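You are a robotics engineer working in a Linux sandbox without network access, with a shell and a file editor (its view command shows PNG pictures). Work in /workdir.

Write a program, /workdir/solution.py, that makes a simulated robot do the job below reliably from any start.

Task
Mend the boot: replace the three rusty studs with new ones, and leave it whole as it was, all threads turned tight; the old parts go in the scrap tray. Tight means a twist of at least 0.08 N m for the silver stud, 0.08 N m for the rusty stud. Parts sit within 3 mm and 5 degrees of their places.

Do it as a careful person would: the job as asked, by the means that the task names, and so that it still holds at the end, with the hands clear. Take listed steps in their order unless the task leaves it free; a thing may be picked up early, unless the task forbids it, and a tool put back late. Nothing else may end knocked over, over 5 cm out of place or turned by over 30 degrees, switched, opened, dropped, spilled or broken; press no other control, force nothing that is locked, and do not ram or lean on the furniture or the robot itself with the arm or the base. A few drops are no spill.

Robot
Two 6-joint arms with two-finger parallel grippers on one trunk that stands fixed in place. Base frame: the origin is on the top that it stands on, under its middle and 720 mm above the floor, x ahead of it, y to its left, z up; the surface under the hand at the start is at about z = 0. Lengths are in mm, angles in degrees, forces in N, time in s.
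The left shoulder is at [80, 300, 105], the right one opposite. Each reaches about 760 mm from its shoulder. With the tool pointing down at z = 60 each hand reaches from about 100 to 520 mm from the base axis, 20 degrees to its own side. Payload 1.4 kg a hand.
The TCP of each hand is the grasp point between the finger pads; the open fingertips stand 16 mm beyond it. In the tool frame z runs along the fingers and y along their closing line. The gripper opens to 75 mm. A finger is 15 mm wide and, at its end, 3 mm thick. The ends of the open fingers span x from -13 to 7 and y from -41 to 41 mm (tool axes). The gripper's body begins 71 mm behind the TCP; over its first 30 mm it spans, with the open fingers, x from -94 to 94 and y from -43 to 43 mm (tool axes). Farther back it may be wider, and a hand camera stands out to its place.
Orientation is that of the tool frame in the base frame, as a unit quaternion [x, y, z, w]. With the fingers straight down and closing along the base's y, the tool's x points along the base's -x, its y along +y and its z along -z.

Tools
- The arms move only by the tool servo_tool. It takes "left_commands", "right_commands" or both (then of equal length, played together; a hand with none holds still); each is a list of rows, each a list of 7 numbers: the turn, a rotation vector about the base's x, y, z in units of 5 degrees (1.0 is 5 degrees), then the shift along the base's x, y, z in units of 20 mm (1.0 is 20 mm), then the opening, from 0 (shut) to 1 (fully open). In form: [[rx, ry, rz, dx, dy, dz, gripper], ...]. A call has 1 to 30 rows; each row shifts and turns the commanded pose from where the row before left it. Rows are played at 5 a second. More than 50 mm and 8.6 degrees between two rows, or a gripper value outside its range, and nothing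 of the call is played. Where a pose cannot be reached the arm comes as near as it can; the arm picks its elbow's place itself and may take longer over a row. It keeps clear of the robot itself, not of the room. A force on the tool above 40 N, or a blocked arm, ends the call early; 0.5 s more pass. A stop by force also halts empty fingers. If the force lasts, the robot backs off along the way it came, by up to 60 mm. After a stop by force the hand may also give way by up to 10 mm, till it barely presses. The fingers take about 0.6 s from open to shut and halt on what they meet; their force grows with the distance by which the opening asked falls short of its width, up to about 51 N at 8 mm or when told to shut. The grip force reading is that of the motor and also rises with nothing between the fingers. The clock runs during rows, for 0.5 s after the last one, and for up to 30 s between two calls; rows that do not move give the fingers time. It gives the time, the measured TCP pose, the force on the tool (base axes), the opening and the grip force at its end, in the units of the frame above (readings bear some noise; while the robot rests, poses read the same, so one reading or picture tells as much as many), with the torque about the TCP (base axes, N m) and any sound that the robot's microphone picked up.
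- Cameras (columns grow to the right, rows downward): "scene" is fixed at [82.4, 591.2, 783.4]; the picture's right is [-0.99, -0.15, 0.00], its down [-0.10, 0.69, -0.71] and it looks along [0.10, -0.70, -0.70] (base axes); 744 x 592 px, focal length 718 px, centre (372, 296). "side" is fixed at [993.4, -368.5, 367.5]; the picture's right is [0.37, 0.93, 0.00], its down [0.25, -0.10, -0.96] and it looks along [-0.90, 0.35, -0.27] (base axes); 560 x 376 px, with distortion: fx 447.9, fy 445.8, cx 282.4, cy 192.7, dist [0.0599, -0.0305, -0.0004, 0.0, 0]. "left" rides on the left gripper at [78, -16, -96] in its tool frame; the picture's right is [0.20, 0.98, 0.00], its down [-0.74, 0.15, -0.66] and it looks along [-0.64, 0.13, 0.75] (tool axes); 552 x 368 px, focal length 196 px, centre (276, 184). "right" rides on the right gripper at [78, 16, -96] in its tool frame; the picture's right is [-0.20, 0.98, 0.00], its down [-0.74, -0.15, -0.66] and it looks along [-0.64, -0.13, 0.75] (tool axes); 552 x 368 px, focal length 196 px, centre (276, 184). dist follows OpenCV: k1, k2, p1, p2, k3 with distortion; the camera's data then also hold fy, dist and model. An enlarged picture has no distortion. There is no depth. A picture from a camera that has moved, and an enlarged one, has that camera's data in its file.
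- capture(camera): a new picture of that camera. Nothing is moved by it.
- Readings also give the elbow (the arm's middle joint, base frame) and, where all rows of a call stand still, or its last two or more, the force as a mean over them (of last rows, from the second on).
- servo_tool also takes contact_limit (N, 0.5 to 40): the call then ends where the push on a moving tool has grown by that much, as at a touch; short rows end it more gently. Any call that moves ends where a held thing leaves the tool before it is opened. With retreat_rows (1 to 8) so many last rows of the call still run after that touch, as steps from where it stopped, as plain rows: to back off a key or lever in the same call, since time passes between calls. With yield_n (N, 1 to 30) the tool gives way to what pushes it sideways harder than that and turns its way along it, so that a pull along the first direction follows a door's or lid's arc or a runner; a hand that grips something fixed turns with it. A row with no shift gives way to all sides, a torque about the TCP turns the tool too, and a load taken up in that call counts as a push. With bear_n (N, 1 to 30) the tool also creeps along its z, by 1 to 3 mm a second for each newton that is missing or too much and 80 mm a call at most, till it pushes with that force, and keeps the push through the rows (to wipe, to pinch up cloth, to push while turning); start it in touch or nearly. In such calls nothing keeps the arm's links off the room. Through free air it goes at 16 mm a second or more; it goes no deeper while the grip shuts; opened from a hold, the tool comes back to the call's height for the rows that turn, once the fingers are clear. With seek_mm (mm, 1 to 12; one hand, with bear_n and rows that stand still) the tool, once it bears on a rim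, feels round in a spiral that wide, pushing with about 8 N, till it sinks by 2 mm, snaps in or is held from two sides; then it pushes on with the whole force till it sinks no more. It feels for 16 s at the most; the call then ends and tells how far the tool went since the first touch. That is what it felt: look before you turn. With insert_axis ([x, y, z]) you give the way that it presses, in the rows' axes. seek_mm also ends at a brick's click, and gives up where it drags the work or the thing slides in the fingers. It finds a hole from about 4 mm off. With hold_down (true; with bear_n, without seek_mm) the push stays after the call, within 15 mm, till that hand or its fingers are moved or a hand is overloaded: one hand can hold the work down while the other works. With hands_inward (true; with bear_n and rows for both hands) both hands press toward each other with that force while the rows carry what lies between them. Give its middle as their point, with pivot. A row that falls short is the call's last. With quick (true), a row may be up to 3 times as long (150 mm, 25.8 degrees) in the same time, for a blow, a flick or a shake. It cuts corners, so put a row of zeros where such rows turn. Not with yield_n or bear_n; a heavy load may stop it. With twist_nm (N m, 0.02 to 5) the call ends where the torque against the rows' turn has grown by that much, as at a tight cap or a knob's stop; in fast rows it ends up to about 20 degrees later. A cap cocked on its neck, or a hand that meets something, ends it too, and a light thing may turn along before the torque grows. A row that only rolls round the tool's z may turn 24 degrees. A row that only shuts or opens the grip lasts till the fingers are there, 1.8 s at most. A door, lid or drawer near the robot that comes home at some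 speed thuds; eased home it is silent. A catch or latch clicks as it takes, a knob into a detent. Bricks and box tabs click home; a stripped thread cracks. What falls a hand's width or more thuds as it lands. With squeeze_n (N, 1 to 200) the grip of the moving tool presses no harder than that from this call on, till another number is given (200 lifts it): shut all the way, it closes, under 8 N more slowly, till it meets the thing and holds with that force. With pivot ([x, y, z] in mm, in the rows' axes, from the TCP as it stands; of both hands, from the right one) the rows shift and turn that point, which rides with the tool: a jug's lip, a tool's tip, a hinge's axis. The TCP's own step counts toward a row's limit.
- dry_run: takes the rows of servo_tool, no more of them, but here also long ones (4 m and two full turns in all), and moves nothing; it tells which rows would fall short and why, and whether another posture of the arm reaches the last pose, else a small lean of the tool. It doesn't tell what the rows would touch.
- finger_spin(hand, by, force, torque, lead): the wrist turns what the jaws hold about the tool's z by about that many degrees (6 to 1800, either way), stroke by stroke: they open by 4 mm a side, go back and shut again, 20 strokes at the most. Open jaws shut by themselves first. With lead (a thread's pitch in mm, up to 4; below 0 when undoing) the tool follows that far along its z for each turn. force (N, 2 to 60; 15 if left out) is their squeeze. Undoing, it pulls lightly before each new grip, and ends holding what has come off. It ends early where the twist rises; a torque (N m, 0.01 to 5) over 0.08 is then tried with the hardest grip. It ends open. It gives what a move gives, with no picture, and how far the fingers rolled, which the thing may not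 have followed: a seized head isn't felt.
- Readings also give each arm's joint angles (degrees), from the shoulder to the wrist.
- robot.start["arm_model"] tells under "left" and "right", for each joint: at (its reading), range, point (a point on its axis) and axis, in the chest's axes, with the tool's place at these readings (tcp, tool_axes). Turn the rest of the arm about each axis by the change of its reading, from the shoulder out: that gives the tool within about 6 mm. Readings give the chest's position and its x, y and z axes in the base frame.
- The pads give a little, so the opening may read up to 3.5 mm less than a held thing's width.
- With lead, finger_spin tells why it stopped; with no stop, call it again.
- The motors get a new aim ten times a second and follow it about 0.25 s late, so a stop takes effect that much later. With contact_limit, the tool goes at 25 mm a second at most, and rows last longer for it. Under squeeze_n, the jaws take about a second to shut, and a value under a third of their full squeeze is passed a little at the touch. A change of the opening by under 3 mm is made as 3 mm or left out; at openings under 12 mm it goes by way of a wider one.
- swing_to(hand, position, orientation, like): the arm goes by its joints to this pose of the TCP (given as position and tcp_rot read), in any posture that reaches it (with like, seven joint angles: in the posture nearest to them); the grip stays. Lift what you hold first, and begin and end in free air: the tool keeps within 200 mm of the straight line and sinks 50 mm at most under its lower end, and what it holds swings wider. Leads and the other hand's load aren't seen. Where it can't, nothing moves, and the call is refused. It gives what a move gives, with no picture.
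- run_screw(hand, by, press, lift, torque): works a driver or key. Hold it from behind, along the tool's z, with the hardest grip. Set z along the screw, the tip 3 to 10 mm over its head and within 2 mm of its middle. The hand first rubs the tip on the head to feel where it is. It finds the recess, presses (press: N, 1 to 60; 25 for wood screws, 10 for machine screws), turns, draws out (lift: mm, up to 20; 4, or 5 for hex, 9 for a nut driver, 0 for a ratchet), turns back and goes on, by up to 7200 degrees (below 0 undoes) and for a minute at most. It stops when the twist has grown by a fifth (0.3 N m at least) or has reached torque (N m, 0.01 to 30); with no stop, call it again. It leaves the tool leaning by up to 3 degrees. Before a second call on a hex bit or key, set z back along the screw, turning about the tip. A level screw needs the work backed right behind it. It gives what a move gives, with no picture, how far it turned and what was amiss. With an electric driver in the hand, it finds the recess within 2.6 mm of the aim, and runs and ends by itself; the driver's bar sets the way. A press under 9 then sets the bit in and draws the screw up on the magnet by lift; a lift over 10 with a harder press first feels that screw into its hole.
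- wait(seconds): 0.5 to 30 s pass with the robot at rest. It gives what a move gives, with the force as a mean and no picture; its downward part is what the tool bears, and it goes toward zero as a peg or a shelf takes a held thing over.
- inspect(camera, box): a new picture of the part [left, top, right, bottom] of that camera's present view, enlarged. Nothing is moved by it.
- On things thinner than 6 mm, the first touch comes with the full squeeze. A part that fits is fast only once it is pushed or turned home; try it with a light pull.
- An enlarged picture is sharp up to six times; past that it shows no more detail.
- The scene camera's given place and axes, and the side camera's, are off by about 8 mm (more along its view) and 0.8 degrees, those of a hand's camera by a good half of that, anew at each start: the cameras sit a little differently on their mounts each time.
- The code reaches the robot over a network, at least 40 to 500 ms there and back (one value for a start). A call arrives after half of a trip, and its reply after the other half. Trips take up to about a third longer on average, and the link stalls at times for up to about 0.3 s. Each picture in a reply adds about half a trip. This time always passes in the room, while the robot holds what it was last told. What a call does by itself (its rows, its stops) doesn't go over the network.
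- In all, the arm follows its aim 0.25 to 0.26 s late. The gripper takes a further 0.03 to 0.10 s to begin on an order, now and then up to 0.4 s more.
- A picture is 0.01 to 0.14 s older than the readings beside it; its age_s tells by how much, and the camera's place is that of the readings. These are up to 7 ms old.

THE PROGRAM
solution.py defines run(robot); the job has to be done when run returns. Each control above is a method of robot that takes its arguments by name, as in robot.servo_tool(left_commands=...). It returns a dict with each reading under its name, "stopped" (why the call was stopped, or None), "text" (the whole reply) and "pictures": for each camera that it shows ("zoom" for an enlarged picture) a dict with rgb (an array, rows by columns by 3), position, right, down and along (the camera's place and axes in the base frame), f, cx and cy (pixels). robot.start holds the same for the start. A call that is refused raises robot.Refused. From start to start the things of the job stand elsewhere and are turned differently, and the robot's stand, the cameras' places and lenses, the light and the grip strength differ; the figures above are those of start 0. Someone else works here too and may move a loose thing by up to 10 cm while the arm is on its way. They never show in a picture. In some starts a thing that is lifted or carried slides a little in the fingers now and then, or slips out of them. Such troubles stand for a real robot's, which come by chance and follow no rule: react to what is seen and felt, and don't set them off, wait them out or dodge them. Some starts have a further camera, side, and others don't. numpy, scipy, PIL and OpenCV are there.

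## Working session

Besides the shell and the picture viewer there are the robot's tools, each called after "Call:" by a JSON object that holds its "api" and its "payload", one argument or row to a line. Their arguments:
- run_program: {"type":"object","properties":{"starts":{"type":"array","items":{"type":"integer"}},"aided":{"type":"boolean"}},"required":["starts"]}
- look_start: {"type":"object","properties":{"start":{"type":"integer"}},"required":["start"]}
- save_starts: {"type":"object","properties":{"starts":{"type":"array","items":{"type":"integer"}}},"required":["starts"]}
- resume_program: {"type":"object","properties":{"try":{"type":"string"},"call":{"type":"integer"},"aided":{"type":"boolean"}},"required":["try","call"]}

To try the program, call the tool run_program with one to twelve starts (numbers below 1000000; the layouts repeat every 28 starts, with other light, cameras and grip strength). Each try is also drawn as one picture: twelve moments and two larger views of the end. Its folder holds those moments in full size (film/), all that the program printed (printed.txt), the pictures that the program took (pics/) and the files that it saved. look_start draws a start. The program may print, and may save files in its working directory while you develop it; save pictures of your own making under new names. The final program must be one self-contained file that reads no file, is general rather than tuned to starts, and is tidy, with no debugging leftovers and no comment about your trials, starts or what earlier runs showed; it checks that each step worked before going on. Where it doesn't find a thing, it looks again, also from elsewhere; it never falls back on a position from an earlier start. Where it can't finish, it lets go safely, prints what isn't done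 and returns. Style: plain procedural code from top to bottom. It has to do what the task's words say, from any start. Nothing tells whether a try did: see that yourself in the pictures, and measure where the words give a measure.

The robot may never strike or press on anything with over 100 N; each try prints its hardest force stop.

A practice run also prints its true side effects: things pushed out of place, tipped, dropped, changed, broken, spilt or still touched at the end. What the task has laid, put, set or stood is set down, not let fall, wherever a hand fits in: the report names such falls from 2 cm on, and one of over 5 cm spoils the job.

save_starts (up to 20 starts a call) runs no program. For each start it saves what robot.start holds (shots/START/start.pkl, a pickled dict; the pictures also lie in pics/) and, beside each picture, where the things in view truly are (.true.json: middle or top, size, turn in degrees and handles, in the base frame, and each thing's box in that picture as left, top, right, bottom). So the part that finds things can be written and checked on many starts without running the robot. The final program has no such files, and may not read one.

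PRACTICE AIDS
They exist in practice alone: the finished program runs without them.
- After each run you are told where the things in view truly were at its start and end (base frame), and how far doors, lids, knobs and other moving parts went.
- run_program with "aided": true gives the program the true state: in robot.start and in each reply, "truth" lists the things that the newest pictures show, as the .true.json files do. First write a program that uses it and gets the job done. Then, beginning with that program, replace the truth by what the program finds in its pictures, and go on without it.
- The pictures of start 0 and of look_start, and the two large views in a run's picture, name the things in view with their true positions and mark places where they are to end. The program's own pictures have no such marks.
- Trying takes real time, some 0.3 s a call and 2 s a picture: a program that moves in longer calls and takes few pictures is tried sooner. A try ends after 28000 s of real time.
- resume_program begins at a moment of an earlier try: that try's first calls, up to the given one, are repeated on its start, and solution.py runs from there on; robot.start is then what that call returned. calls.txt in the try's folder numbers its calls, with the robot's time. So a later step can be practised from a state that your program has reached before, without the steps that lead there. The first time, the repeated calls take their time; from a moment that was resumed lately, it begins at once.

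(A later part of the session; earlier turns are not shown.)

```bash
cd /workdir && cat src/a_arm.py src/e_ways.py
```

```text
"""Replaces the three rusty studs of a football boot that stands sole up.

Things are found by fitting the edges of their shapes to the hand cameras' pictures; each sighting of the boot also corrects
the arm's readings. The rusty studs are undone in strokes and laid in the scrap tray. Each new stud is then fetched, stood
in its hole and turned home. Every step is checked, and begun again where it didn't work. Lengths are in mm, angles in degrees.
"""
import functools
import itertools
import re

import cv2
import numpy as np
from scipy.optimize import least_squares
from scipy.spatial.transform import Rotation

STATE = {}
ARM = {'left': {'slots': np.arange(12)}, 'right': {'slots': np.arange(12, 24)}}


class Trouble(Exception):
    """A step didn't work and has to be begun again."""


# ---------------------------------------------------------------- geometry

UP = np.array([0.0, 0.0, 1.0])
DOWN = np.diag([-1.0, 1.0, -1.0])


def unit(v):
    v = np.asarray(v, float)
    return v / (np.linalg.norm(v) + 1e-12)


def rot(degrees):
    """Rotation matrix of a rotation vector."""
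    return cv2.Rodrigues(np.radians(np.asarray(degrees, float)))[0]


def rotvec(R):
    return Rotation.from_matrix(R).as_rotvec(degrees=True)


def spin(yaw):
    return rot([0, 0, yaw])


def facing(yaw, lean=0.0):
    """Tool axes with the camera looking toward yaw, and the fingers leaning that way from straight down."""
    return spin(yaw) @ rot([0, -lean, 0]) @ DOWN


def heading(v):
    return float(np.degrees(np.arctan2(v[1], v[0])))


def wrap(angle, period=360):
    return (angle + period / 2) % period - period / 2


def turn_onto(a, b):
    """The least rotation that takes the direction a to b."""
    axis = np.cross(unit(a), unit(b))
    return rot(unit(axis) * np.degrees(np.arctan2(np.linalg.norm(axis), unit(a) @ unit(b))))


# ---------------------------------------------------------------- arms

JOINTS = [0, 1, 3, 4, 5, 6]
WRIST = np.array([-45, 0, -167])                        # in tool axes
PLAY = np.array([0.28, 0.65, 0.6, 0.58, 0.47, 0.4])     # degrees by which friction makes each joint trail its aim


def call(name, **arguments):
    try:
        reply = getattr(STATE['robot'], name)(**arguments)
    except STATE['robot'].Refused as refusal:
        raise Trouble(f'{name} was refused: {refusal}') from None
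    if 'right_position' in reply:
        STATE['reading'] = reply
    return reply


def reading(hand, name):
    return STATE['reading'][f'{hand}_{name}']


def read_pose(hand):
    return np.array(reading(hand, 'position')), Rotation.from_quat(reading(hand, 'tcp_rot')).as_matrix()


def set_up_arm(hand):
    start = STATE['reading']
    model = {key: np.array(value, float) for key, value in start['arm_model'][hand].items()}
    ARM[hand].update(model=model, chest=np.array(start['chest position']), limits=model['range'][JOINTS] + [1.2, -1.2],
                     aim=read_pose(hand), sag=np.zeros(6), opening=1.0,
                     offsets=np.zeros(6), shift=np.zeros(3), twist=np.eye(3), parked=False)
    ARM[hand]['sighted at'] = joints(hand)


def forward(hand, q):
    """Tool pose and Jacobian (per degree) at the joint angles q."""
    model = ARM[hand]['model']
    R, t, axes, points = np.eye(3), ARM[hand]['chest'], np.zeros((6, 3)), np.zeros((6, 3))
    for i, j in enumerate(JOINTS):
        axes[i], points[i] = R @ unit(model['axis'][j]), R @ model['point'][j] + t
        T = rot(axes[i] * (q[i] - model['at'][j]))
        R, t = T @ R, T @ (t - points[i]) + points[i]
    p = R @ model['tcp'] + t
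    return p, R @ model['tool_axes'].T, np.vstack([np.radians(np.cross(axes, p - points)).T, axes.T])


def inverse(hand, p, R, q):
    """Joint angles near q for a tool pose; NaN where there are none."""
    q = np.array(q, float)
    for _ in range(30):
        p_now, R_now, J = forward(hand, q)
        error = np.r_[p - p_now, rotvec(R @ R_now.T)]
        if np.abs(error).max() < 0.01:
            return q
        step = np.linalg.solve(J.T @ J + 1e-4 * np.eye(6), J.T @ error)
        q += step * min(1.0, 25 / np.abs(step).max())
    return np.full(6, np.nan)


def joints(hand):
    q = np.array(reading(hand, 'joint angles'))[JOINTS]
    fine = inverse(hand, *read_pose(hand), q)
    return fine if np.abs(fine - q).max() < 1 else q


def tool(hand, q=None):
    """Where the tool is believed to be truly: the readings with the corrections found by sight."""
    arm = ARM[hand]
    p, R, _ = forward(hand, (joints(hand) if q is None else q) + arm['offsets'])
    return p + arm['shift'], arm['twist'] @ R


def posture(hand, p, R):
    """Rough joint angles for a tool pose."""
    turn = bearing(hand, p + R @ WRIST)
    pitch, swing, roll = Rotation.from_matrix(spin(-turn) @ R @ DOWN).as_euler('YXZ', degrees=True)
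    mirror = ARM[hand]['model']['axis'][0][2]
    return np.array([mirror * turn, 10, 105, 65 + pitch, 90 - mirror * swing, -mirror * roll])


def solve(hand, p, R, near=None):
    """Joint readings at which the tool truly has this pose."""
    arm = ARM[hand]
    near = posture(hand, p, R) if near is None else near
    return inverse(hand, p - arm['shift'], arm['twist'].T @ R, near + arm['offsets']) - arm['offsets']


def reaching(hand, p, R, near=None):
    """Joint readings for a pose. Where the joints' limits forbid it, the tool turns away by as little as will do."""
    def misfit(q):
        p_now, R_now = tool(hand, q)
        return np.r_[p_now - p, 0.1 * rotvec(R_now @ R.T)]

    near = posture(hand, p, R) if near is None else near
    exact, limits = solve(hand, p, R, near), (ARM[hand]['limits'] + [0.5, -0.5]).T
    if leeway(hand, exact) > 0.5:
        return exact
    nearest = least_squares(misfit, np.clip(near, *limits), bounds=limits, method='dogbox', x_scale=10.0, ftol=1e-5, xtol=1e-5)
    if np.linalg.norm(nearest.fun[:3]) > 15:
        raise Trouble('a place is out of reach')
    return nearest.x


def leeway(hand, q):
    """Degrees left to the nearest joint limit."""
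    limits = ARM[hand]['limits']
    return -180.0 if np.isnan(q).any() else min((q - limits[:, 0]).min(), (limits[:, 1] - q).min())


def bearing(hand, p):
    return heading(p - ARM[hand]['model']['point'][0])


def lag(hand):
    """Degrees by which the joints trail their aim."""
    now = joints(hand)
    return np.nan_to_num(inverse(hand, *ARM[hand]['aim'], now) - now)


def reset_aim(hand):
    """Makes the measured pose the commanded one, which is no longer known once the arm has had to give way."""
    ARM[hand].update(aim=read_pose(hand), sag=np.zeros(6))
    call('swing_to', hand=hand, position=reading(hand, 'position'), orientation=reading(hand, 'tcp_rot'),
         like=reading(hand, 'joint angles'))


def as_rows(hand, aims, opening):
    """The rows that take a hand's aim through these poses."""
    return [np.round(np.r_[rotvec(R @ R0.T) / 5, (p - p0) / 20, opening], 5).tolist()
            for (p0, R0), (p, R) in zip([ARM[hand]['aim']] + aims, aims)]


def send(hand, aims, rest=0, **options):
    """Plays the poses in aims as rows. Tells whether the twist that was watched for ended them."""
    arm = ARM[hand]
    aims = list(aims) + [aims[-1]] * rest
    for first in range(0, len(aims), 30):
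        part = aims[first:first + 30]
        reply = call('servo_tool', **{f'{hand}_commands': as_rows(hand, part, arm['opening'])}, **options)
        arm['aim'] = part[-1]
        if reply['stopped'] or 'now the measured' in reply['text']:
            arm['aim'] = read_pose(hand)
        elif 'out of reach' in reply['text']:
            reset_aim(hand)
            raise Trouble(f'the {hand} hand could not go where it was sent')
        if reply['stopped']:
            if 'twist_nm' in options and 'torque grew' in reply['stopped']:
                return True
            if 'contact_limit' in options:
                reset_aim(hand)
            raise Trouble(reply['stopped'])
    return False


def follow(hand, path, speed=30.0, rate=7.5, free=True, share=0.9, **options):
    """Takes the joints along a path, each led by its play so that friction doesn't bend the way."""
    arm, start = ARM[hand], joints(hand)
    limits = arm['limits']
    aims, before, lead = [arm['aim']], start, np.zeros(6)
    if rate > 8:
        options['quick'] = True
    for q in path:
        lead = np.where(np.abs(q - before) > 0.04, share * PLAY * np.sign(q - before), 0.7 * lead)
        p, R, _ = forward(hand, np.clip(q + lead + arm['sag'], *limits.T))
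        p0, R0 = aims[-1]
        turn = rotvec(R @ R0.T)
        parts = int(max(np.linalg.norm(p - p0) / (speed + 12), np.linalg.norm(turn) / (rate + 3 if rate > 8 else 8.5))) + 1
        aims += [(p0 + (p - p0) * i / parts, rot(turn * i / parts) @ R0) for i in range(1, parts + 1)]
        before = q
    stopped = send(hand, aims[1:], **options)
    if free and not stopped:
        behind = lag(hand)
        moved = (np.abs(joints(hand) - start) > 0.25) & (np.abs(lead) == share * PLAY)
        sag = np.where(moved, 0.6 * arm['sag'] + 0.4 * (behind - lead / share), arm['sag'])
        arm['sag'] = np.clip(np.clip(sag, behind - PLAY, behind + PLAY), -1.2, 1.2)
    return stopped


def line(hand, p, R, speed=30.0, rate=7.0, start=None):
    """Joint path for a straight way to a pose."""
    q = joints(hand) if start is None else start
    p0, R0 = tool(hand, q)
    turn = rotvec(R @ R0.T)
    count = int(max(np.linalg.norm(p - p0) / speed, np.linalg.norm(turn) / rate)) + 1
    path = []
    for i in range(1, count + 1):
        q = reaching(hand, p0 + (p - p0) * i / count, rot(turn * i / count) @ R0, q)
        path.append(q)
    return path


def move(hand, p, R, speed=30.0, rate=7.0, **options):
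    follow(hand, line(hand, p, R, speed, rate), speed, rate, **options)


def between(hand, start, goal):
    """Joint path on which all joints move together."""
    poses = [forward(hand, start + (goal - start) * t) for t in np.linspace(0, 1, 21)]
    pace = max(max(np.linalg.norm(b[0] - a[0]) / 30, np.linalg.norm(rotvec(b[1] @ a[1].T)) / 12)
               for a, b in zip(poses, poses[1:]))
    return list(np.linspace(start, goal, int(20 * pace) + 2)[1:])


def settle(hand, p, R, point, within, tries):
    """Brings a point of the tool (tool axes) to p, with the tool about at R, by small steps of as few joints as will do."""
    for _ in range(tries):
        q = joints(hand)
        p_now, R_now = tool(hand, q)
        error = np.r_[p - p_now - R_now @ point, rotvec(R @ R_now.T)]
        if np.linalg.norm(error[:3]) < within and np.linalg.norm(error[3:]) < 2.5:
            return
        J = forward(hand, q)[2]
        J[:3] += np.radians(np.cross(J[3:].T, R_now @ point)).T
        weight = np.array([1, 1, 1, 0.25, 0.25, 0.25])
        used = np.ones(6, bool)
        for _ in range(3):
            A = J * used * weight[:, None]
            step = np.linalg.solve(A.T @ A + 0.01 * np.eye(6), A.T @ (error * weight))
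            used &= np.abs(step) > 0.07
        follow(hand, [q + 0.8 * step * used], share=0.7)


def open_to(hand, width):
    ARM[hand]['opening'] = min(1.0, width / 75)
    send(hand, [ARM[hand]['aim']], rest=1)


def shut(hand, squeeze):
    """Shuts the fingers and returns the width that they reach."""
    ARM[hand]['opening'] = 0.0
    send(hand, [ARM[hand]['aim']], rest=2, squeeze_n=squeeze)
    return reading(hand, 'grip_width')


# ---------------------------------------------------------------- choosing poses and ways

CLEAR_HEIGHT = 155.0        # above the boot's studs and whatever stands round the work
MAST_RADIUS, FOOT_RADIUS, FOOT_HEIGHT = 32.0, 60.0, 170.0
FEET = {'left': np.array([60, 300, 0]), 'right': np.array([60, -300, 0])}
PLATE_HALF, PLATE_HEIGHT = np.array([38, 102]), 66.0    # of the space that the plate under an arm's foot takes up
BARE_RADIUS, CLUTTER_HEIGHT = 240.0, 50.0               # farther from the right foot, low things may lie about
MOTOR = np.vstack([ring(UP * out, 33, 10)[:, :3] for out in (45, 70, 95, 122)])
PARKED = {'left': (35, 230), 'right': (-10, 200)}       # bearing and distance from the arm's foot


@functools.cache
def hand_points(width):
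    """Points on the outside of a gripper, its camera and its wrist, in tool axes."""
    half, lines = width / 2, []
    for side in (-1, 1):
        for y in side * np.array([[half] * 4, [half + 3, half + 8, half + 20, 43]]):
            lines.append(np.c_[[6, 6, 6, -6, -31, -56, -94, -94], y[[2, 1, 0, 0, 1, 2, 2, 3]], [-40, -11, 16, 16, -11, -30, -57, -68]])
    lines += [[[x0, -y, z], [x1, -y, z], [x1, y, z], [x0, y, z], [x0, -y, z]]
              for x0, x1, y, z in ((-94, 8, 43, -68), (-94, 8, 43, -100), (65, 100, 34, -95), (65, 100, 34, -125))]
    corners = [np.array(line, float) for line in lines]
    wrist = [ring(WRIST + UP * z, 36, 12)[:, :3] for z in (-40, 0, 40)]
    return np.vstack(corners + [along_line(line, 6)[:, :3] for line in corners] + wrist)


def motor_points(hand, p, R):
    """Points on the motor that stands out from the wrist, on the side away from the arm's foot."""
    wrist = p + R @ WRIST
    outward = unit(np.cross(R[:, 2], spin(bearing(hand, wrist))[:, 1]))
    return wrist + MOTOR @ np.array([R[:, 2], np.cross(outward, R[:, 2]), outward])


def outside_box(points, thing, middle, half):
    """Level distance of points from a rectangle in a thing's axes; below zero inside."""
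    return (np.abs(((points - thing['p']) @ thing['R'])[..., :2] - middle) - half).max(axis=-1)


def outside_sole(points):
    x, y, _ = np.moveaxis((points - BOOT['p']) @ BOOT['R'], -1, 0)
    return np.maximum(np.abs(y) - np.interp(x, *SOLE.T), np.abs(x) - SOLE[-1, 0])


def seat(k, height=0.0):
    return BOOT['p'] + BOOT['R'] @ SEATS[k] + UP * height


def ground(p):
    """Height of what a stud at p lies on."""
    if p[2] > SOLE_HEIGHT / 2:
        on_boss = min(np.linalg.norm((p - seat(k))[:2]) for k in range(len(SEATS))) < BOSS_RADIUS
        return SOLE_HEIGHT + BOSS_HEIGHT * on_boss
    if outside_box(p, TRAY, 0, TRAY_HALF) < 0:
        return TRAY['p'][2] - TRAY_DEPTH
    if outside_box(p, BOARD, RACK_MIDDLE, RACK_HALF) < 4:
        return BOARD_HEIGHT + RACK_HEIGHT
    return BOARD_HEIGHT if outside_box(p, BOARD, 0, BOARD_HALF) < 4 else 0.0


def room(hand, p, R, width, floor, spare=None, studs=()):
    """The least gap between a hand at this pose and what stands round it, each gap weighed by how well it is known."""
    points, tips = np.vstack([p + hand_points(width) @ R.T, motor_points(hand, p, R)]), p + 16 * R[:, 2]
    z = points[:, 2] - 0.045 * np.maximum(np.linalg.norm(points - tips, axis=1) - 25, 0)

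    def off(x, y):
        return np.hypot(points[:, 0] - x, points[:, 1] - y)

    tall = [(off(0, 0) - MAST_RADIUS, np.inf)] + [((off(x, y) - FOOT_RADIUS) / 2, FOOT_HEIGHT) for x, y, _ in FEET.values()]
    tall += [((np.abs(points - FEET[hand])[:, :2] - PLATE_HALF).max(axis=1), PLATE_HEIGHT)]
    tall += [(off(x, y) - np.interp(z, [0, CUP_HEIGHT], [CUP_FOOT, CUP_RADIUS]) - 3, CUP_HEIGHT + 3) for x, y, _ in STATE['cups']]
    seats = [(off(*seat(k)[:2]) - 10, seat(k, 0 if state == 'empty' else 19)[2]) for k, state in enumerate(STATE['seats']) if k != spare]
    if floor >= SOLE_HEIGHT:
        close, low = seats, [(outside_sole(points), SOLE_HEIGHT)]
    else:
        tall += seats + [(outside_sole(points) - 8, SOLE_HEIGHT), (outside_box(points, BOOT, STAND_MIDDLE, STAND_HALF), STAND_HEIGHT)]
        board = outside_box(points, BOARD, 0, BOARD_HALF)
        known = np.max([BARE_RADIUS - off(*FEET['right'][:2]), 20 - board, 65 - off(*tips[:2])], axis=0) * 3
        close = [(known, CLUTTER_HEIGHT), (np.maximum(known, 8), CUP_HEIGHT)]
        low = [(-np.inf, 0.0), (board, BOARD_HEIGHT), (outside_box(points, BOARD, RACK_MIDDLE, RACK_HALF), BOARD_HEIGHT + RACK_HEIGHT),
               (np.abs(outside_box(points, TRAY, 0, TRAY_HALF - 2)) - 3, TRAY['p'][2])]
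    low += [(off(x, y) - 12, height + 9) for x, y, height in studs]
    return min([np.maximum(beside, 2 * (z - top)).min() / 2.5 for beside, top in tall]
               + [np.maximum(beside, z - top).min() for beside, top in close]
               + [np.maximum(2 * beside, 2 * (z - top) if top > floor + 1 else 10 * (z - top + 1.5)).min() for beside, top in low])


def body_room(hand, p, R, width):
    """The weighed gap between the arm and the robot's own body at a pose, from a dry run down to it and on toward the arm's foot."""
    if np.linalg.norm((p + R @ WRIST - FEET[hand])[:2]) > 240:
        return np.inf
    goal = solve(hand, p, R)
    try:
        way = [forward(hand, q)[:2] for q in [*np.linspace(raised(hand, joints(hand)), raised(hand, goal), 10), goal]]
    except Trouble:
        return 0.0
    beyond = [(way[-1][0] + step * unit(unit(FEET[hand] - p) - UP), way[-1][1]) for step in (6, 12, 18, 24)]
    text = call('dry_run', **{f'{hand}_commands': as_rows(hand, way + beyond, width / 75)})['text']
    short = re.search(r'fall short: row ([\d, ]+).*would meet', text)
    steps = [int(row) - len(way) for row in short[1].split(',')] if short else []
    return min((step ** 2 / 3 for step in steps if step >= 0), default=np.inf)


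def mistrust(p, R):
    """The cost of a pose for being like those that have led to trouble."""
    return sum(np.clip(35 - max(15, np.linalg.norm(p - p_failed)) - np.linalg.norm(rotvec(R @ R_failed.T)) / 2, 0, 20)
               for p_failed, R_failed in STATE['failed'])


def choose(hand, options, floor, spare=None, studs=(), rise=0.0, drift=0.0):
    """The best of the options (cost, p, R, opening) by the room round the hand and its joints' leeway: p, R, opening and merit."""
    options = [(cost + mistrust(p, R), p, R, width) for cost, p, R, width in options]
    best, best_merit = None, -np.inf
    for cost, p, R, width in sorted(options, key=lambda option: option[0]):
        if 10 - cost <= best_merit:
            break
        gap = min(10.0, room(hand, p, R, width, floor, spare, studs))
        if gap > 0 and gap - cost > best_merit:
            gap = min([gap] + [1.5 * leeway(hand, solve(hand, p + UP * height, R)) + 0.5 for height in {0, rise}])
        if gap > 0 and gap - cost > best_merit:
            gap = min(gap, body_room(hand, p + drift, R, width))
        if gap > 0 and gap - cost > best_merit:
            best, best_merit = (p, R, width, gap - cost), gap - cost
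    STATE['chosen'] = [best[:2]] if best else []
    return best


def lowest(hand, q):
    p, R = tool(hand, q)
    return p[2] + (np.array([[6, 0, 25], [-6, 0, 25], [-94, 43, -57], [-94, -43, -57], [100, 32, -95], [100, -32, -95]]) @ R[2]).min()


def raised(hand, q):
    """Joint angles that lift the hand clear of everything."""
    p, R = tool(hand, q)
    return q if lowest(hand, q) > CLEAR_HEIGHT else reaching(hand, p + UP * (CLEAR_HEIGHT - lowest(hand, q)), R, q)


def travel(hand, p, R):
    """Goes up, over everything and down again to a pose, after parking the other hand."""
    other = 'left' if hand == 'right' else 'right'
    if not ARM[other]['parked']:
        park(other)
    go_over(hand, p, R)


def go_over(hand, p, R):
    ARM[hand]['parked'] = False
    goal = reaching(hand, p, R)
    rise, above = raised(hand, joints(hand)), raised(hand, goal)
    over = between(hand, rise, above)
    for q in over:
        q[2] += max(0, CLEAR_HEIGHT - lowest(hand, q)) / min(-2.0, forward(hand, q)[2][2, 2])
    follow(hand, line(hand, *tool(hand, rise), rate=12) + over + line(hand, *tool(hand, goal), rate=12, start=above), rate=12)
    if (np.abs(lag(hand)) > PLAY + 0.7).any():
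        reset_aim(hand)
    if np.linalg.norm(tool(hand)[0] - tool(hand, goal)[0]) > 25:
        raise Trouble(f'the {hand} hand fell short of its place')


def aloft(hand, yaw, distance, turn=0):
    """A pose high above the table at this bearing and distance from an arm's foot, turned so far from looking outward."""
    return FEET[hand] + spin(yaw) @ [distance, 0, CLEAR_HEIGHT + 26], facing(yaw + turn)


def park(hand):
    go_over(hand, *aloft(hand, *PARKED[hand]))
    ARM[hand]['parked'] = True
```

```bash
cd /workdir && cat src/f_finding.py src/g_turning.py
```

```text
# ---------------------------------------------------------------- finding things

VIEWS = [(0, 140), (-45, 170), (45, 170), (25, 290), (-20, 290), (-55, 290), (60, 290),
         (75, 220), (45, 380), (70, 400), (0, 390), (-80, 180)]
VIEWS_OF_FOOT = [(-55, 200, 105), (45, 190, -105)]
LYING = [spin(yaw) @ rot([0, tilt, 0]) @ spin(roll)
         for tilt, roll in ((90, 0), (90, 30), (110, 0), (70, 0), (70, 30), (42, 0)) for yaw in range(0, 360, 10)]
ON_END = [spin(yaw) @ rot([0, 152, 0]) @ spin(roll) for roll in (0, 30) for yaw in range(0, 360, 15)]
ON_END += [spin(yaw) for yaw in range(0, 60, 10)]
LYING_HEIGHT = 9.0      # of a lying stud's middle


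def find(thing):
    """Looks for the boot, board or tray from one place after another, and with the scene camera."""
    for view in [None] + VIEWS[::-1] if thing is BOOT else VIEWS[:3] + [None] + VIEWS[3:]:
        if view:
            travel('right', *aloft('right', *view))
        picture = showing(thing, look('right') if view else shoot('scene'))
        p, R, quality = locate(picture, thing['model'], np.array([300, -100, thing['height']]), [spin(yaw) for yaw in range(0, 360, 4)],
                               520, 2.5, (20, 20, 8, 2, 2, 10), (-14, 0, 14) if view else (0,), 6)
        if thing is BOARD and quality > 0.5:
            _, R, quality = locate(picture, rack_model, p, [R, R @ spin(180)], 5, 2.5, (3, 3, 3, 0.5, 0.5, 0.5))
        if quality > 0.5:
            thing.update(p=np.r_[p[:2], thing['height']], R=spin(heading(R[:, 0])))
            for slot in thing.get('slots', []):
                STATE['spread'][slot] = STATE['spread'][:, slot] = FIRST_SPREAD[slot]
            return
    raise Trouble(f"the {thing['name']} is not to be seen")


def hover(hand, p, short=20):
    """Brings a hand high above a place."""
    yaw = bearing(hand, p)
    travel(hand, np.r_[p[:2], CLEAR_HEIGHT + 26] - spin(yaw) @ [short, 0, 0], facing(yaw))


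def view_boot(hand, k):
    """Sights the boot from high above a seat. Returns the picture."""
    for _ in range(4):
        hover(hand, seat(k))
        picture = look(hand)
        if not sight(hand, picture):
            park(hand)
            find(BOOT)
        elif np.linalg.norm((seat(k) - tool(hand)[0])[:2]) < 60:
            return picture
    raise Trouble('the boot is not where it was seen')


def sight_boot(hand, close_up=None):
    """Sights the boot from close by, where it has to be about as believed."""
    before = tool(hand)[0] - BOOT['p']
    if not sight(hand, look(hand), close_up) or np.linalg.norm(tool(hand)[0] - BOOT['p'] - before) > 20:
        raise Trouble('the boot is not where it was seen')


def survey():
    """A picture from the right hand, high up, by which the boot, the board, the tray and any cup are kept track of."""
    picture = look('right')
    picture['has boot'] = in_view(picture, BOOT['p'] + SEATS @ BOOT['R'].T).sum() > 3 and sight('right', picture)
    spot(BOARD, picture)
    spot(TRAY, picture)
    spot_cups(picture)
    return picture


def disc(radius, inner=0.0):
    distance = np.hypot(*np.mgrid[-int(radius):int(radius) + 1, -int(radius):int(radius) + 1])
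    kernel = ((distance <= radius) & (distance >= inner)).astype(np.float32)
    return kernel / kernel.sum()


def stud_spots(picture, height, rusty):
    """Places at this height that may hold a stud: small patches with edges all ways and of its colour. The likeliest come first."""
    places, colours, seen = top_view(picture, np.r_[picture['eye'][:2], height], 420, 1.5)
    light = np.log(colours.astype(np.float32) + 8)
    odd = ((light - np.log(cv2.medianBlur(colours, 31).astype(np.float32) + 8)) ** 2).sum(axis=2)
    odd /= odd + 0.04
    gx, gy = (cv2.Sobel(light.mean(axis=2), cv2.CV_32F, dx, 1 - dx, scale=0.125) for dx in (1, 0))
    gx, gy = np.array([gx, gy]) / np.sqrt(gx * gx + gy * gy + 0.001)

    def mean(values, *radii):
        return cv2.filter2D((values * seen).astype(np.float32), -1, disc(*radii))

    xx, xy, yy = mean(gx * gx, 8), mean(gx * gy, 8), mean(gy * gy, 8)
    score = xx + yy - np.hypot(xx - yy, 2 * xy) - 0.7 * mean(gx * gx + gy * gy, 19, 11) + 0.3 * (mean(odd, 8) - mean(odd, 19, 11))
    score = (score + 0.3) * mean(is_rust(colours), 4) if rusty else score * mean(np.exp(-light.var(axis=2) / 0.0075), 4.5)
    eye = picture['eye']
    on_sole = outside_sole(eye + (places - eye) * (eye[2] - SOLE_HEIGHT - LYING_HEIGHT) / (eye[2] - height))
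    score *= (np.linalg.norm(places - eye, axis=2) < 460) & (on_sole < 0 if height > SOLE_HEIGHT else on_sole > 8)
    for k, state in enumerate(STATE['seats']):
        score *= (state == 'empty') | (np.linalg.norm(places - seat(k, 5), axis=2) > 19)
    if rusty:
        score *= outside_box(places, TRAY, 0, TRAY_HALF) > 0
    peaks = (score == cv2.dilate(score, np.ones((13, 13)))) & (score > 0.2)
    return list(places[peaks][np.argsort(-score[peaks])])


def floor_spots(picture):
    return stud_spots(picture, 13, False)[:8] + stud_spots(picture, 13, True)[:3]


def judge_stud(picture, p, R):
    """Two shares of a stud's edges that are found: of those on its dome and shank, which tell its ends apart, and of
    those in the direction with fewest, which tell it from things of parallel lines."""
    edges = visible(picture, stud_model, p, R)
    if len(edges) < 8:
        return 0.0, 0.0
    _, normals, distance, weight = match_edges(picture, edges, 3)
    found = weight * np.exp(-0.5 * (distance / 0.8) ** 2)
    ends = np.abs((edges[:, :3] - p) @ R[:, 2]) > HEX_HALF + 0.6
    return found[ends].sum() / max(1, ends.sum()), 2 * np.linalg.eigvalsh((normals.T * found) @ normals / len(edges))[0]


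def seeming_height(p, R, drift):
    """How high a lying stud seems to be over its ground, where things seem shifted sideways by drift."""
    return p[2] - extent(R[:, 2], -UP) - ground(p - drift)


def lying_stud(p, R=None, span=14, drift=np.zeros(3)):
    """What an enlarged picture shows near p, where things seem shifted by drift: a stud's pose, the fit's quality,
    its seeming height over its ground and its kind."""
    picture = look('right', p, np.clip(np.linalg.norm(p - tool('right')[0]) / 40 + 2.5, 3, 6))
    picture = hiding(picture, [seat(k, 8) + 13 * BALL for k, state in enumerate(STATE['seats']) if state != 'empty'])
    middle, best = np.r_[p[:2], ground(p - drift) + LYING_HEIGHT + drift[2]], dict(p=p, quality=0.0, rusty=None)
    doubt = (10, 10, 5, 15, 15, 15)
    for turns, height in ([] if R is None else [([R], 0)]) + [(LYING, 0), (ON_END, 3), (LYING, -8), (LYING, 8)]:
        if best['quality'] < 0.48 and (height == 0 or best['quality'] > 0.15):
            p, R, quality = locate(picture, stud_model, middle, turns, span, 0.5, doubt, (height,), 8)
            flipped = fit([picture], stud_model, p, R @ rot([180, 0, 0]), [4, 3, 2, 2], doubt)
            if flipped[2] > quality - 0.05:
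                p, R = max((p, R), flipped[:2], key=lambda pose: judge_stud(picture, *pose))
            high = seeming_height(p, R, drift)
            quality = min(quality, 1.3 * judge_stud(picture, p, R)[1]) - 0.01 * max(0.0, abs(high - drift[2]) - 7)
            if quality > best['quality']:
                best = dict(p=p, R=R, quality=quality, high=high, rusty=share_of(picture, is_rust, p, 5) > 0.3)
    return best


def is_kind(stud, rusty, quality=0.35):
    return stud['rusty'] == rusty and stud['quality'] > quality


def had_trouble(p, within):
    return any(np.linalg.norm((p - other)[:2]) < within for other, _ in STATE['failed'])


def find_loose(rusty):
    """A loose stud of a kind that can be gripped, looked for from place to place and then seen from above, with what lies round it."""
    examined = []
    for place in VIEWS + VIEWS_OF_FOOT:
        while True:
            travel('right', *aloft('right', *place))
            picture = survey()
            spots = stud_spots(picture, 13, rusty)[:8] + stud_spots(picture, SOLE_HEIGHT + LYING_HEIGHT, rusty)[:2 * picture['has boot']]
            spots.sort(key=lambda p: not had_trouble(p, 35))        # a stud left lying takes up room that the next one needs
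            studs = (lying_stud(p) for p in spots if all(np.linalg.norm(p - other) > 25 for other in examined))
            stud = next((stud for stud in studs if is_kind(stud, rusty)), None)
            if not stud or len(examined) > 10:
                break
            examined.append(stud['p'])
            if np.linalg.norm(stud['p'] - FEET['right']) > 140:     # any nearer, the arm would hide it
                hover('right', stud['p'])
                picture = survey()
                stud = lying_stud(stud['p'], stud['R'], 25)
            if is_kind(stud, rusty):
                neighbours = [p for p in floor_spots(picture) if np.linalg.norm(p - stud['p']) > 20]
                stud.update(drift=np.clip(stud['high'], -12, 12) * UP, neighbours=neighbours, stays=had_trouble(stud['p'], 20))
                if best_grip(stud):
                    return stud
    raise Trouble(f"no loose {'rusty' if rusty else 'new'} stud is to be seen where it can be gripped")


def seated_stud(hand, k, out):
    """The stud on a seat, from an enlarged picture: how far it stands out (as given, unless it shows clearly) and the yaw
    at which jaws meet its flats. None if the seat's brass lies bare."""
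    picture = look(hand, seat(k, 8), 4)
    fits = [fit([picture], stud_model, seat(k, HEX_HALF + height), spin(yaw), [8, 5, 3, 2, 2], (0.4, 0.4, 4, 0.5, 0.5, 15))
            for height in (0, 2.6, 5.2) for yaw in range(0, 60, 15)]
    p, R, quality, _ = max(fits, key=lambda result: result[2])
    if quality > 0.33 or share_of(picture, is_tan, seat(k), 4) < 0.15:
        return dict(out=p[2] - seat(k, HEX_HALF)[2] if quality > 0.33 else out, flats=heading(R[:, 0]) + 30)


def holding():
    """Tells whether the right hand, which does all the carrying, has a stud."""
    if reading('right', 'grip_width') < 10:
        STATE['held'] = None
    return STATE['held'] is not None


def held_pose():
    """Where the stud in the right hand is believed to be."""
    if not holding():
        raise Trouble('the stud slipped out of the fingers')
    p, R = tool('right')
    return p + R @ STATE['held'][0], R @ STATE['held'][1]


def centred(middle, axes):
    """A stud's middle (tool axes), moved to where the jaws put it."""
    across = np.array([0.0, 1.0, 0.0])
    return np.array([middle[0], (extent(axes[:, 2], -across) - extent(axes[:, 2], across)) / 2, middle[2]])


def note_held(p, R, rusty):
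    p_tool, R_tool = tool('right')
    STATE['held'], STATE['held rusty'] = (centred((p - p_tool) @ R_tool, R_tool.T @ R), R_tool.T @ R), rusty


def measure_held():
    """Finds how the stud sits in the fingers. If it showed clearly, returns the picture with the stud masked."""
    picture = look('right', held_pose()[0], 4)
    (p_tool, axes), (middle, turn) = tool('right'), STATE['held']
    shifts, best = grid(axes.T[::2], [6, 6], [0.75, 0.75]), (0.0, None)
    for tilt, swing in [(0, 0), (15, 0), (-15, 0), (0, 20), (0, -20), (30, 0), (-30, 0), (0, 45), (0, -45), (50, 0), (-50, 0)]:
        for roll in (0, 20, 40) if best[0] < 0.52 else ():
            R = axes @ rot([0, tilt, swing]) @ turn @ spin(roll)
            p = p_tool + axes @ centred(middle, axes.T @ R)
            for shift in (0, best_shift(picture, visible(picture, stud_model, p, R)[::2], shifts, 2.0)[0]):
                p_fit, R_fit, quality, _ = fit([picture], stud_model, p + shift, R, [8, 5, 3, 2, 2], (4, 0.3, 4, 10, 10, 10), axes=axes)
                quality -= 0.006 * np.linalg.norm(p_fit - p)
                best = max(best, (quality, ((p_fit - p_tool) @ axes, axes.T @ R_fit)), key=lambda result: result[0])
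    if best[0] > 0.36:
        STATE['held'] = best[1]
        p, R = held_pose()
        rings = np.array([ring(UP * z, radius + 0.8, 12)[:, :3] for radius, z in np.r_[PROFILE[:1], [[2.5, 0]], PROFILE[1:] + [1.3, 0]]])
        return hiding(picture, [p + part.reshape(-1, 3) @ R.T for part in (rings[:2], rings[2:])])


# ---------------------------------------------------------------- turning a stud on its seat

OPEN = 31.0                         # the opening that clears a stud
ON_HEX = np.array([0, 0, 13.0])     # where the hexagon's middle is between the fingers
THREAD = 5.5                        # turns, and mm, from tight to free


def on_stud(k, yaw, lean, height):
    """The tool pose that has a seat's stud between the fingers, so much higher than with their tips just over the boss."""
    R = facing(yaw, lean)
    return seat(k, HEX_HALF + lean / 12 + height) - R @ ON_HEX, R


def on_flats(plan, yaw, bias=0.0):
    """The tool pose for a stroke: high enough that the thread can't draw the fingertips down on the boss."""
    return on_stud(plan['k'], yaw, plan['lean'], 1.6 + 0.25 * np.clip(plan['out'], 0, THREAD) + bias)


def plan_strokes(hand, k):
    """The lean and the least and greatest yaw of the best stroke that a hand can make at a seat, with its merit."""
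    yaws = bearing(hand, seat(k)) + np.arange(-120, 121, 10)
    best = dict(merit=-np.inf)
    for lean in (0, 6, 12, 20, 28):
        first = None
        for yaw in yaws:
            p, R = on_stud(k, yaw, lean, 0)
            fine = room(hand, p, R, OPEN, SOLE_HEIGHT, k) > 2 and all(leeway(hand, solve(hand, p + UP * z, R)) > 2.4 for z in (0, 10))
            first = None if not fine else yaw if first is None else first
            merit = -np.inf if first is None else min(180, (yaw - first + 1) // 60 * 60) + 0.01 * (yaw - first) - 3 * lean
            if merit > best['merit'] and yaw - first > 65:
                best = dict(hand=hand, k=k, lean=lean, least=first, greatest=yaw, merit=merit)
    return best


def begin_strokes(k):
    """Brings the better hand down round a seat's stud. Returns the plan of its strokes, or None if no stud is there."""
    hand = max(ARM, key=lambda hand: plan_strokes(hand, k)['merit'] + (40 if hand == 'right' else 0))
    view_boot(hand, k)
    plan = plan_strokes(hand, k)
    if 'lean' not in plan:
        raise Trouble('a seat is out of reach')
    open_to(hand, OPEN)
    plan['yaw'] = (plan['least'] + plan['greatest']) / 2
    move(hand, *on_stud(k, plan['yaw'], plan['lean'], 29), rate=12)
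    sight_boot(hand)
    stud = seated_stud(hand, k, THREAD / 2 if STATE['seats'][k] == 'loose' else 0.0)
    if stud and STATE['seats'][k] == 'rusty':
        stud['out'] = 0.0
    STATE['seats'][k] = 'loose' if stud else 'empty'
    if stud:
        plan.update(stud)
        move(hand, *on_flats(plan, plan['yaw']), speed=12)
        return plan


def roll(plan, yaw, rate, bias=0.0, **options):
    """Turns the hand about the stud to this yaw. Tells whether a twist stopped it."""
    hand, path = plan['hand'], [joints(plan['hand'])]
    for between_yaw in np.linspace(plan['yaw'], yaw, int(abs(yaw - plan['yaw']) / rate) + 2)[1:]:
        path.append(reaching(hand, *on_flats(plan, between_yaw, bias), path[-1]))
    stopped = follow(hand, path[1:], rate=rate, free=ARM[hand]['opening'] > 0, **options)
    plan['yaw'] += wrap(heading(tool(hand)[1][:, 1]) - 90 - (middle := (plan['yaw'] + yaw) / 2)) + middle - plan['yaw']
    return stopped


def take_hold(plan, way, squeeze):
    """Lets go, goes back as far as it can for a stroke this way round (1 undoes) and grips the flats. Returns the width."""
    hand = plan['hand']
    end = plan['least'] if way > 0 else plan['greatest']
    yaw = end + way * ((way * (plan['flats'] - end) + 3) % 60 - 3)
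    open_to(hand, OPEN)
    roll(plan, yaw, 20)
    sight_boot(hand)
    for lift in (0, 0.8, 1.6):
        p, R = on_flats(plan, yaw, lift)
        settle(hand, p + R @ ON_HEX, R, ON_HEX, 1.3, 2)
        width = shut(hand, squeeze)
        if 14 < width < 19 and (plan['out'] > 1.5 or tool(hand)[0][2] > p[2] - lift - 1.5):
            return width
        open_to(hand, OPEN)
    raise Trouble('the fingers missed the flats of the stud')


def stroke(plan, way, squeeze, rate, bias, **options):
    """Grips the stud and turns it as far as the hand goes. Tells whether a twist stopped it."""
    width = take_hold(plan, way, squeeze)
    start = plan['yaw']
    stopped = roll(plan, plan['greatest'] if way > 0 else plan['least'], rate, bias, **options)
    plan['out'] += (plan['yaw'] - start) / 360
    plan['flats'] = plan['yaw'] + (30 if min(width, reading(plan['hand'], 'grip_width')) > 17.6 else 0)
    p, R = tool(plan['hand'])
    if np.linalg.norm((p + R @ ON_HEX - seat(plan['k']))[:2]) > 6:
        raise Trouble('the boot has shifted')
    return stopped


def step_back(plan):
    """Lets go of a seat's stud and lifts the fingers clear of it."""
    open_to(plan['hand'], OPEN)
    move(plan['hand'], *on_stud(plan['k'], plan['yaw'], plan['lean'], 25), speed=12)


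def comes_out(k):
    """Pulls lightly on the stud that the right hand grips, and lifts it off its seat if it is free."""
    p, R = tool('right')
    for pull, least in ((6, 1.6), (12, 5.5)):
        move('right', p + pull * UP, R, free=False)
        if tool('right')[0][2] - p[2] < least or reading('right', 'grip_width') < 15:
            move('right', p, R, free=False)
            return False
    note_held(seat(k, HEX_HALF + THREAD) + tool('right')[0] - p, spin(heading(R[:, 1])), True)
    STATE['seats'][k] = 'empty'
    return True


def unscrew(k):
    """Undoes a seat's stud. The right hand ends holding it; the left one leaves it standing in its hole."""
    plan = begin_strokes(k)
    if plan and plan['hand'] == 'right' and plan['out'] > THREAD - 1:
        take_hold(plan, 1, 35)
    while plan:
        if plan['hand'] == 'right' and plan['out'] > THREAD - 1 and comes_out(k):
            return
        if plan['out'] > THREAD + 2.5:
            raise Trouble('a stud did not come off')
        stroke(plan, 1, 35, 12 if plan['out'] > 0.4 else 7, 0.5 if plan['out'] < THREAD - 0.5 else -2.0)
        if plan['hand'] == 'left' and plan['out'] > THREAD + 0.55:
            return step_back(plan)


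def holds_twist(plan):
    """Turns the stud on in small steps until it forces the jaws apart, which takes about 0.25 N m. Tells whether it did."""
    hand = plan['hand']
    narrowest = take_hold(plan, -1, 19)
    start = plan['yaw']
    for turn in range(3, 31, 3):
        roll(plan, start - turn, 3, -0.5)
        narrowest = min(narrowest, reading(hand, 'grip_width'))
        if narrowest < 16.9 and reading(hand, 'grip_width') > narrowest + 0.35:
            return True
    plan['flats'] = plan['yaw']
    return False


def screw_in(k):
    """Turns the stud that stands on a seat home and tight."""
    plan = begin_strokes(k)
    if not plan:
        raise Trouble('the new stud is not on its seat')
    while True:
        if plan['out'] > 1.5:
            stroke(plan, -1, 20, 12, -1.5)
        elif (stroke(plan, -1, 20, 7, -0.5, twist_nm=0.12) or plan['out'] < -1) and holds_twist(plan):
            break
        plan['strokes'] = plan.get('strokes', 0) + 1
        if plan['out'] < -3 or plan['strokes'] > 70:
            raise Trouble('a stud turns without getting tight')
    step_back(plan)
    sight_boot(plan['hand'])
    stud = seated_stud(plan['hand'], k, 0.0)
    if not stud or stud['out'] > 1.2:
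        raise Trouble('a stud is not home')
    STATE['seats'][k] = 'silver'
```

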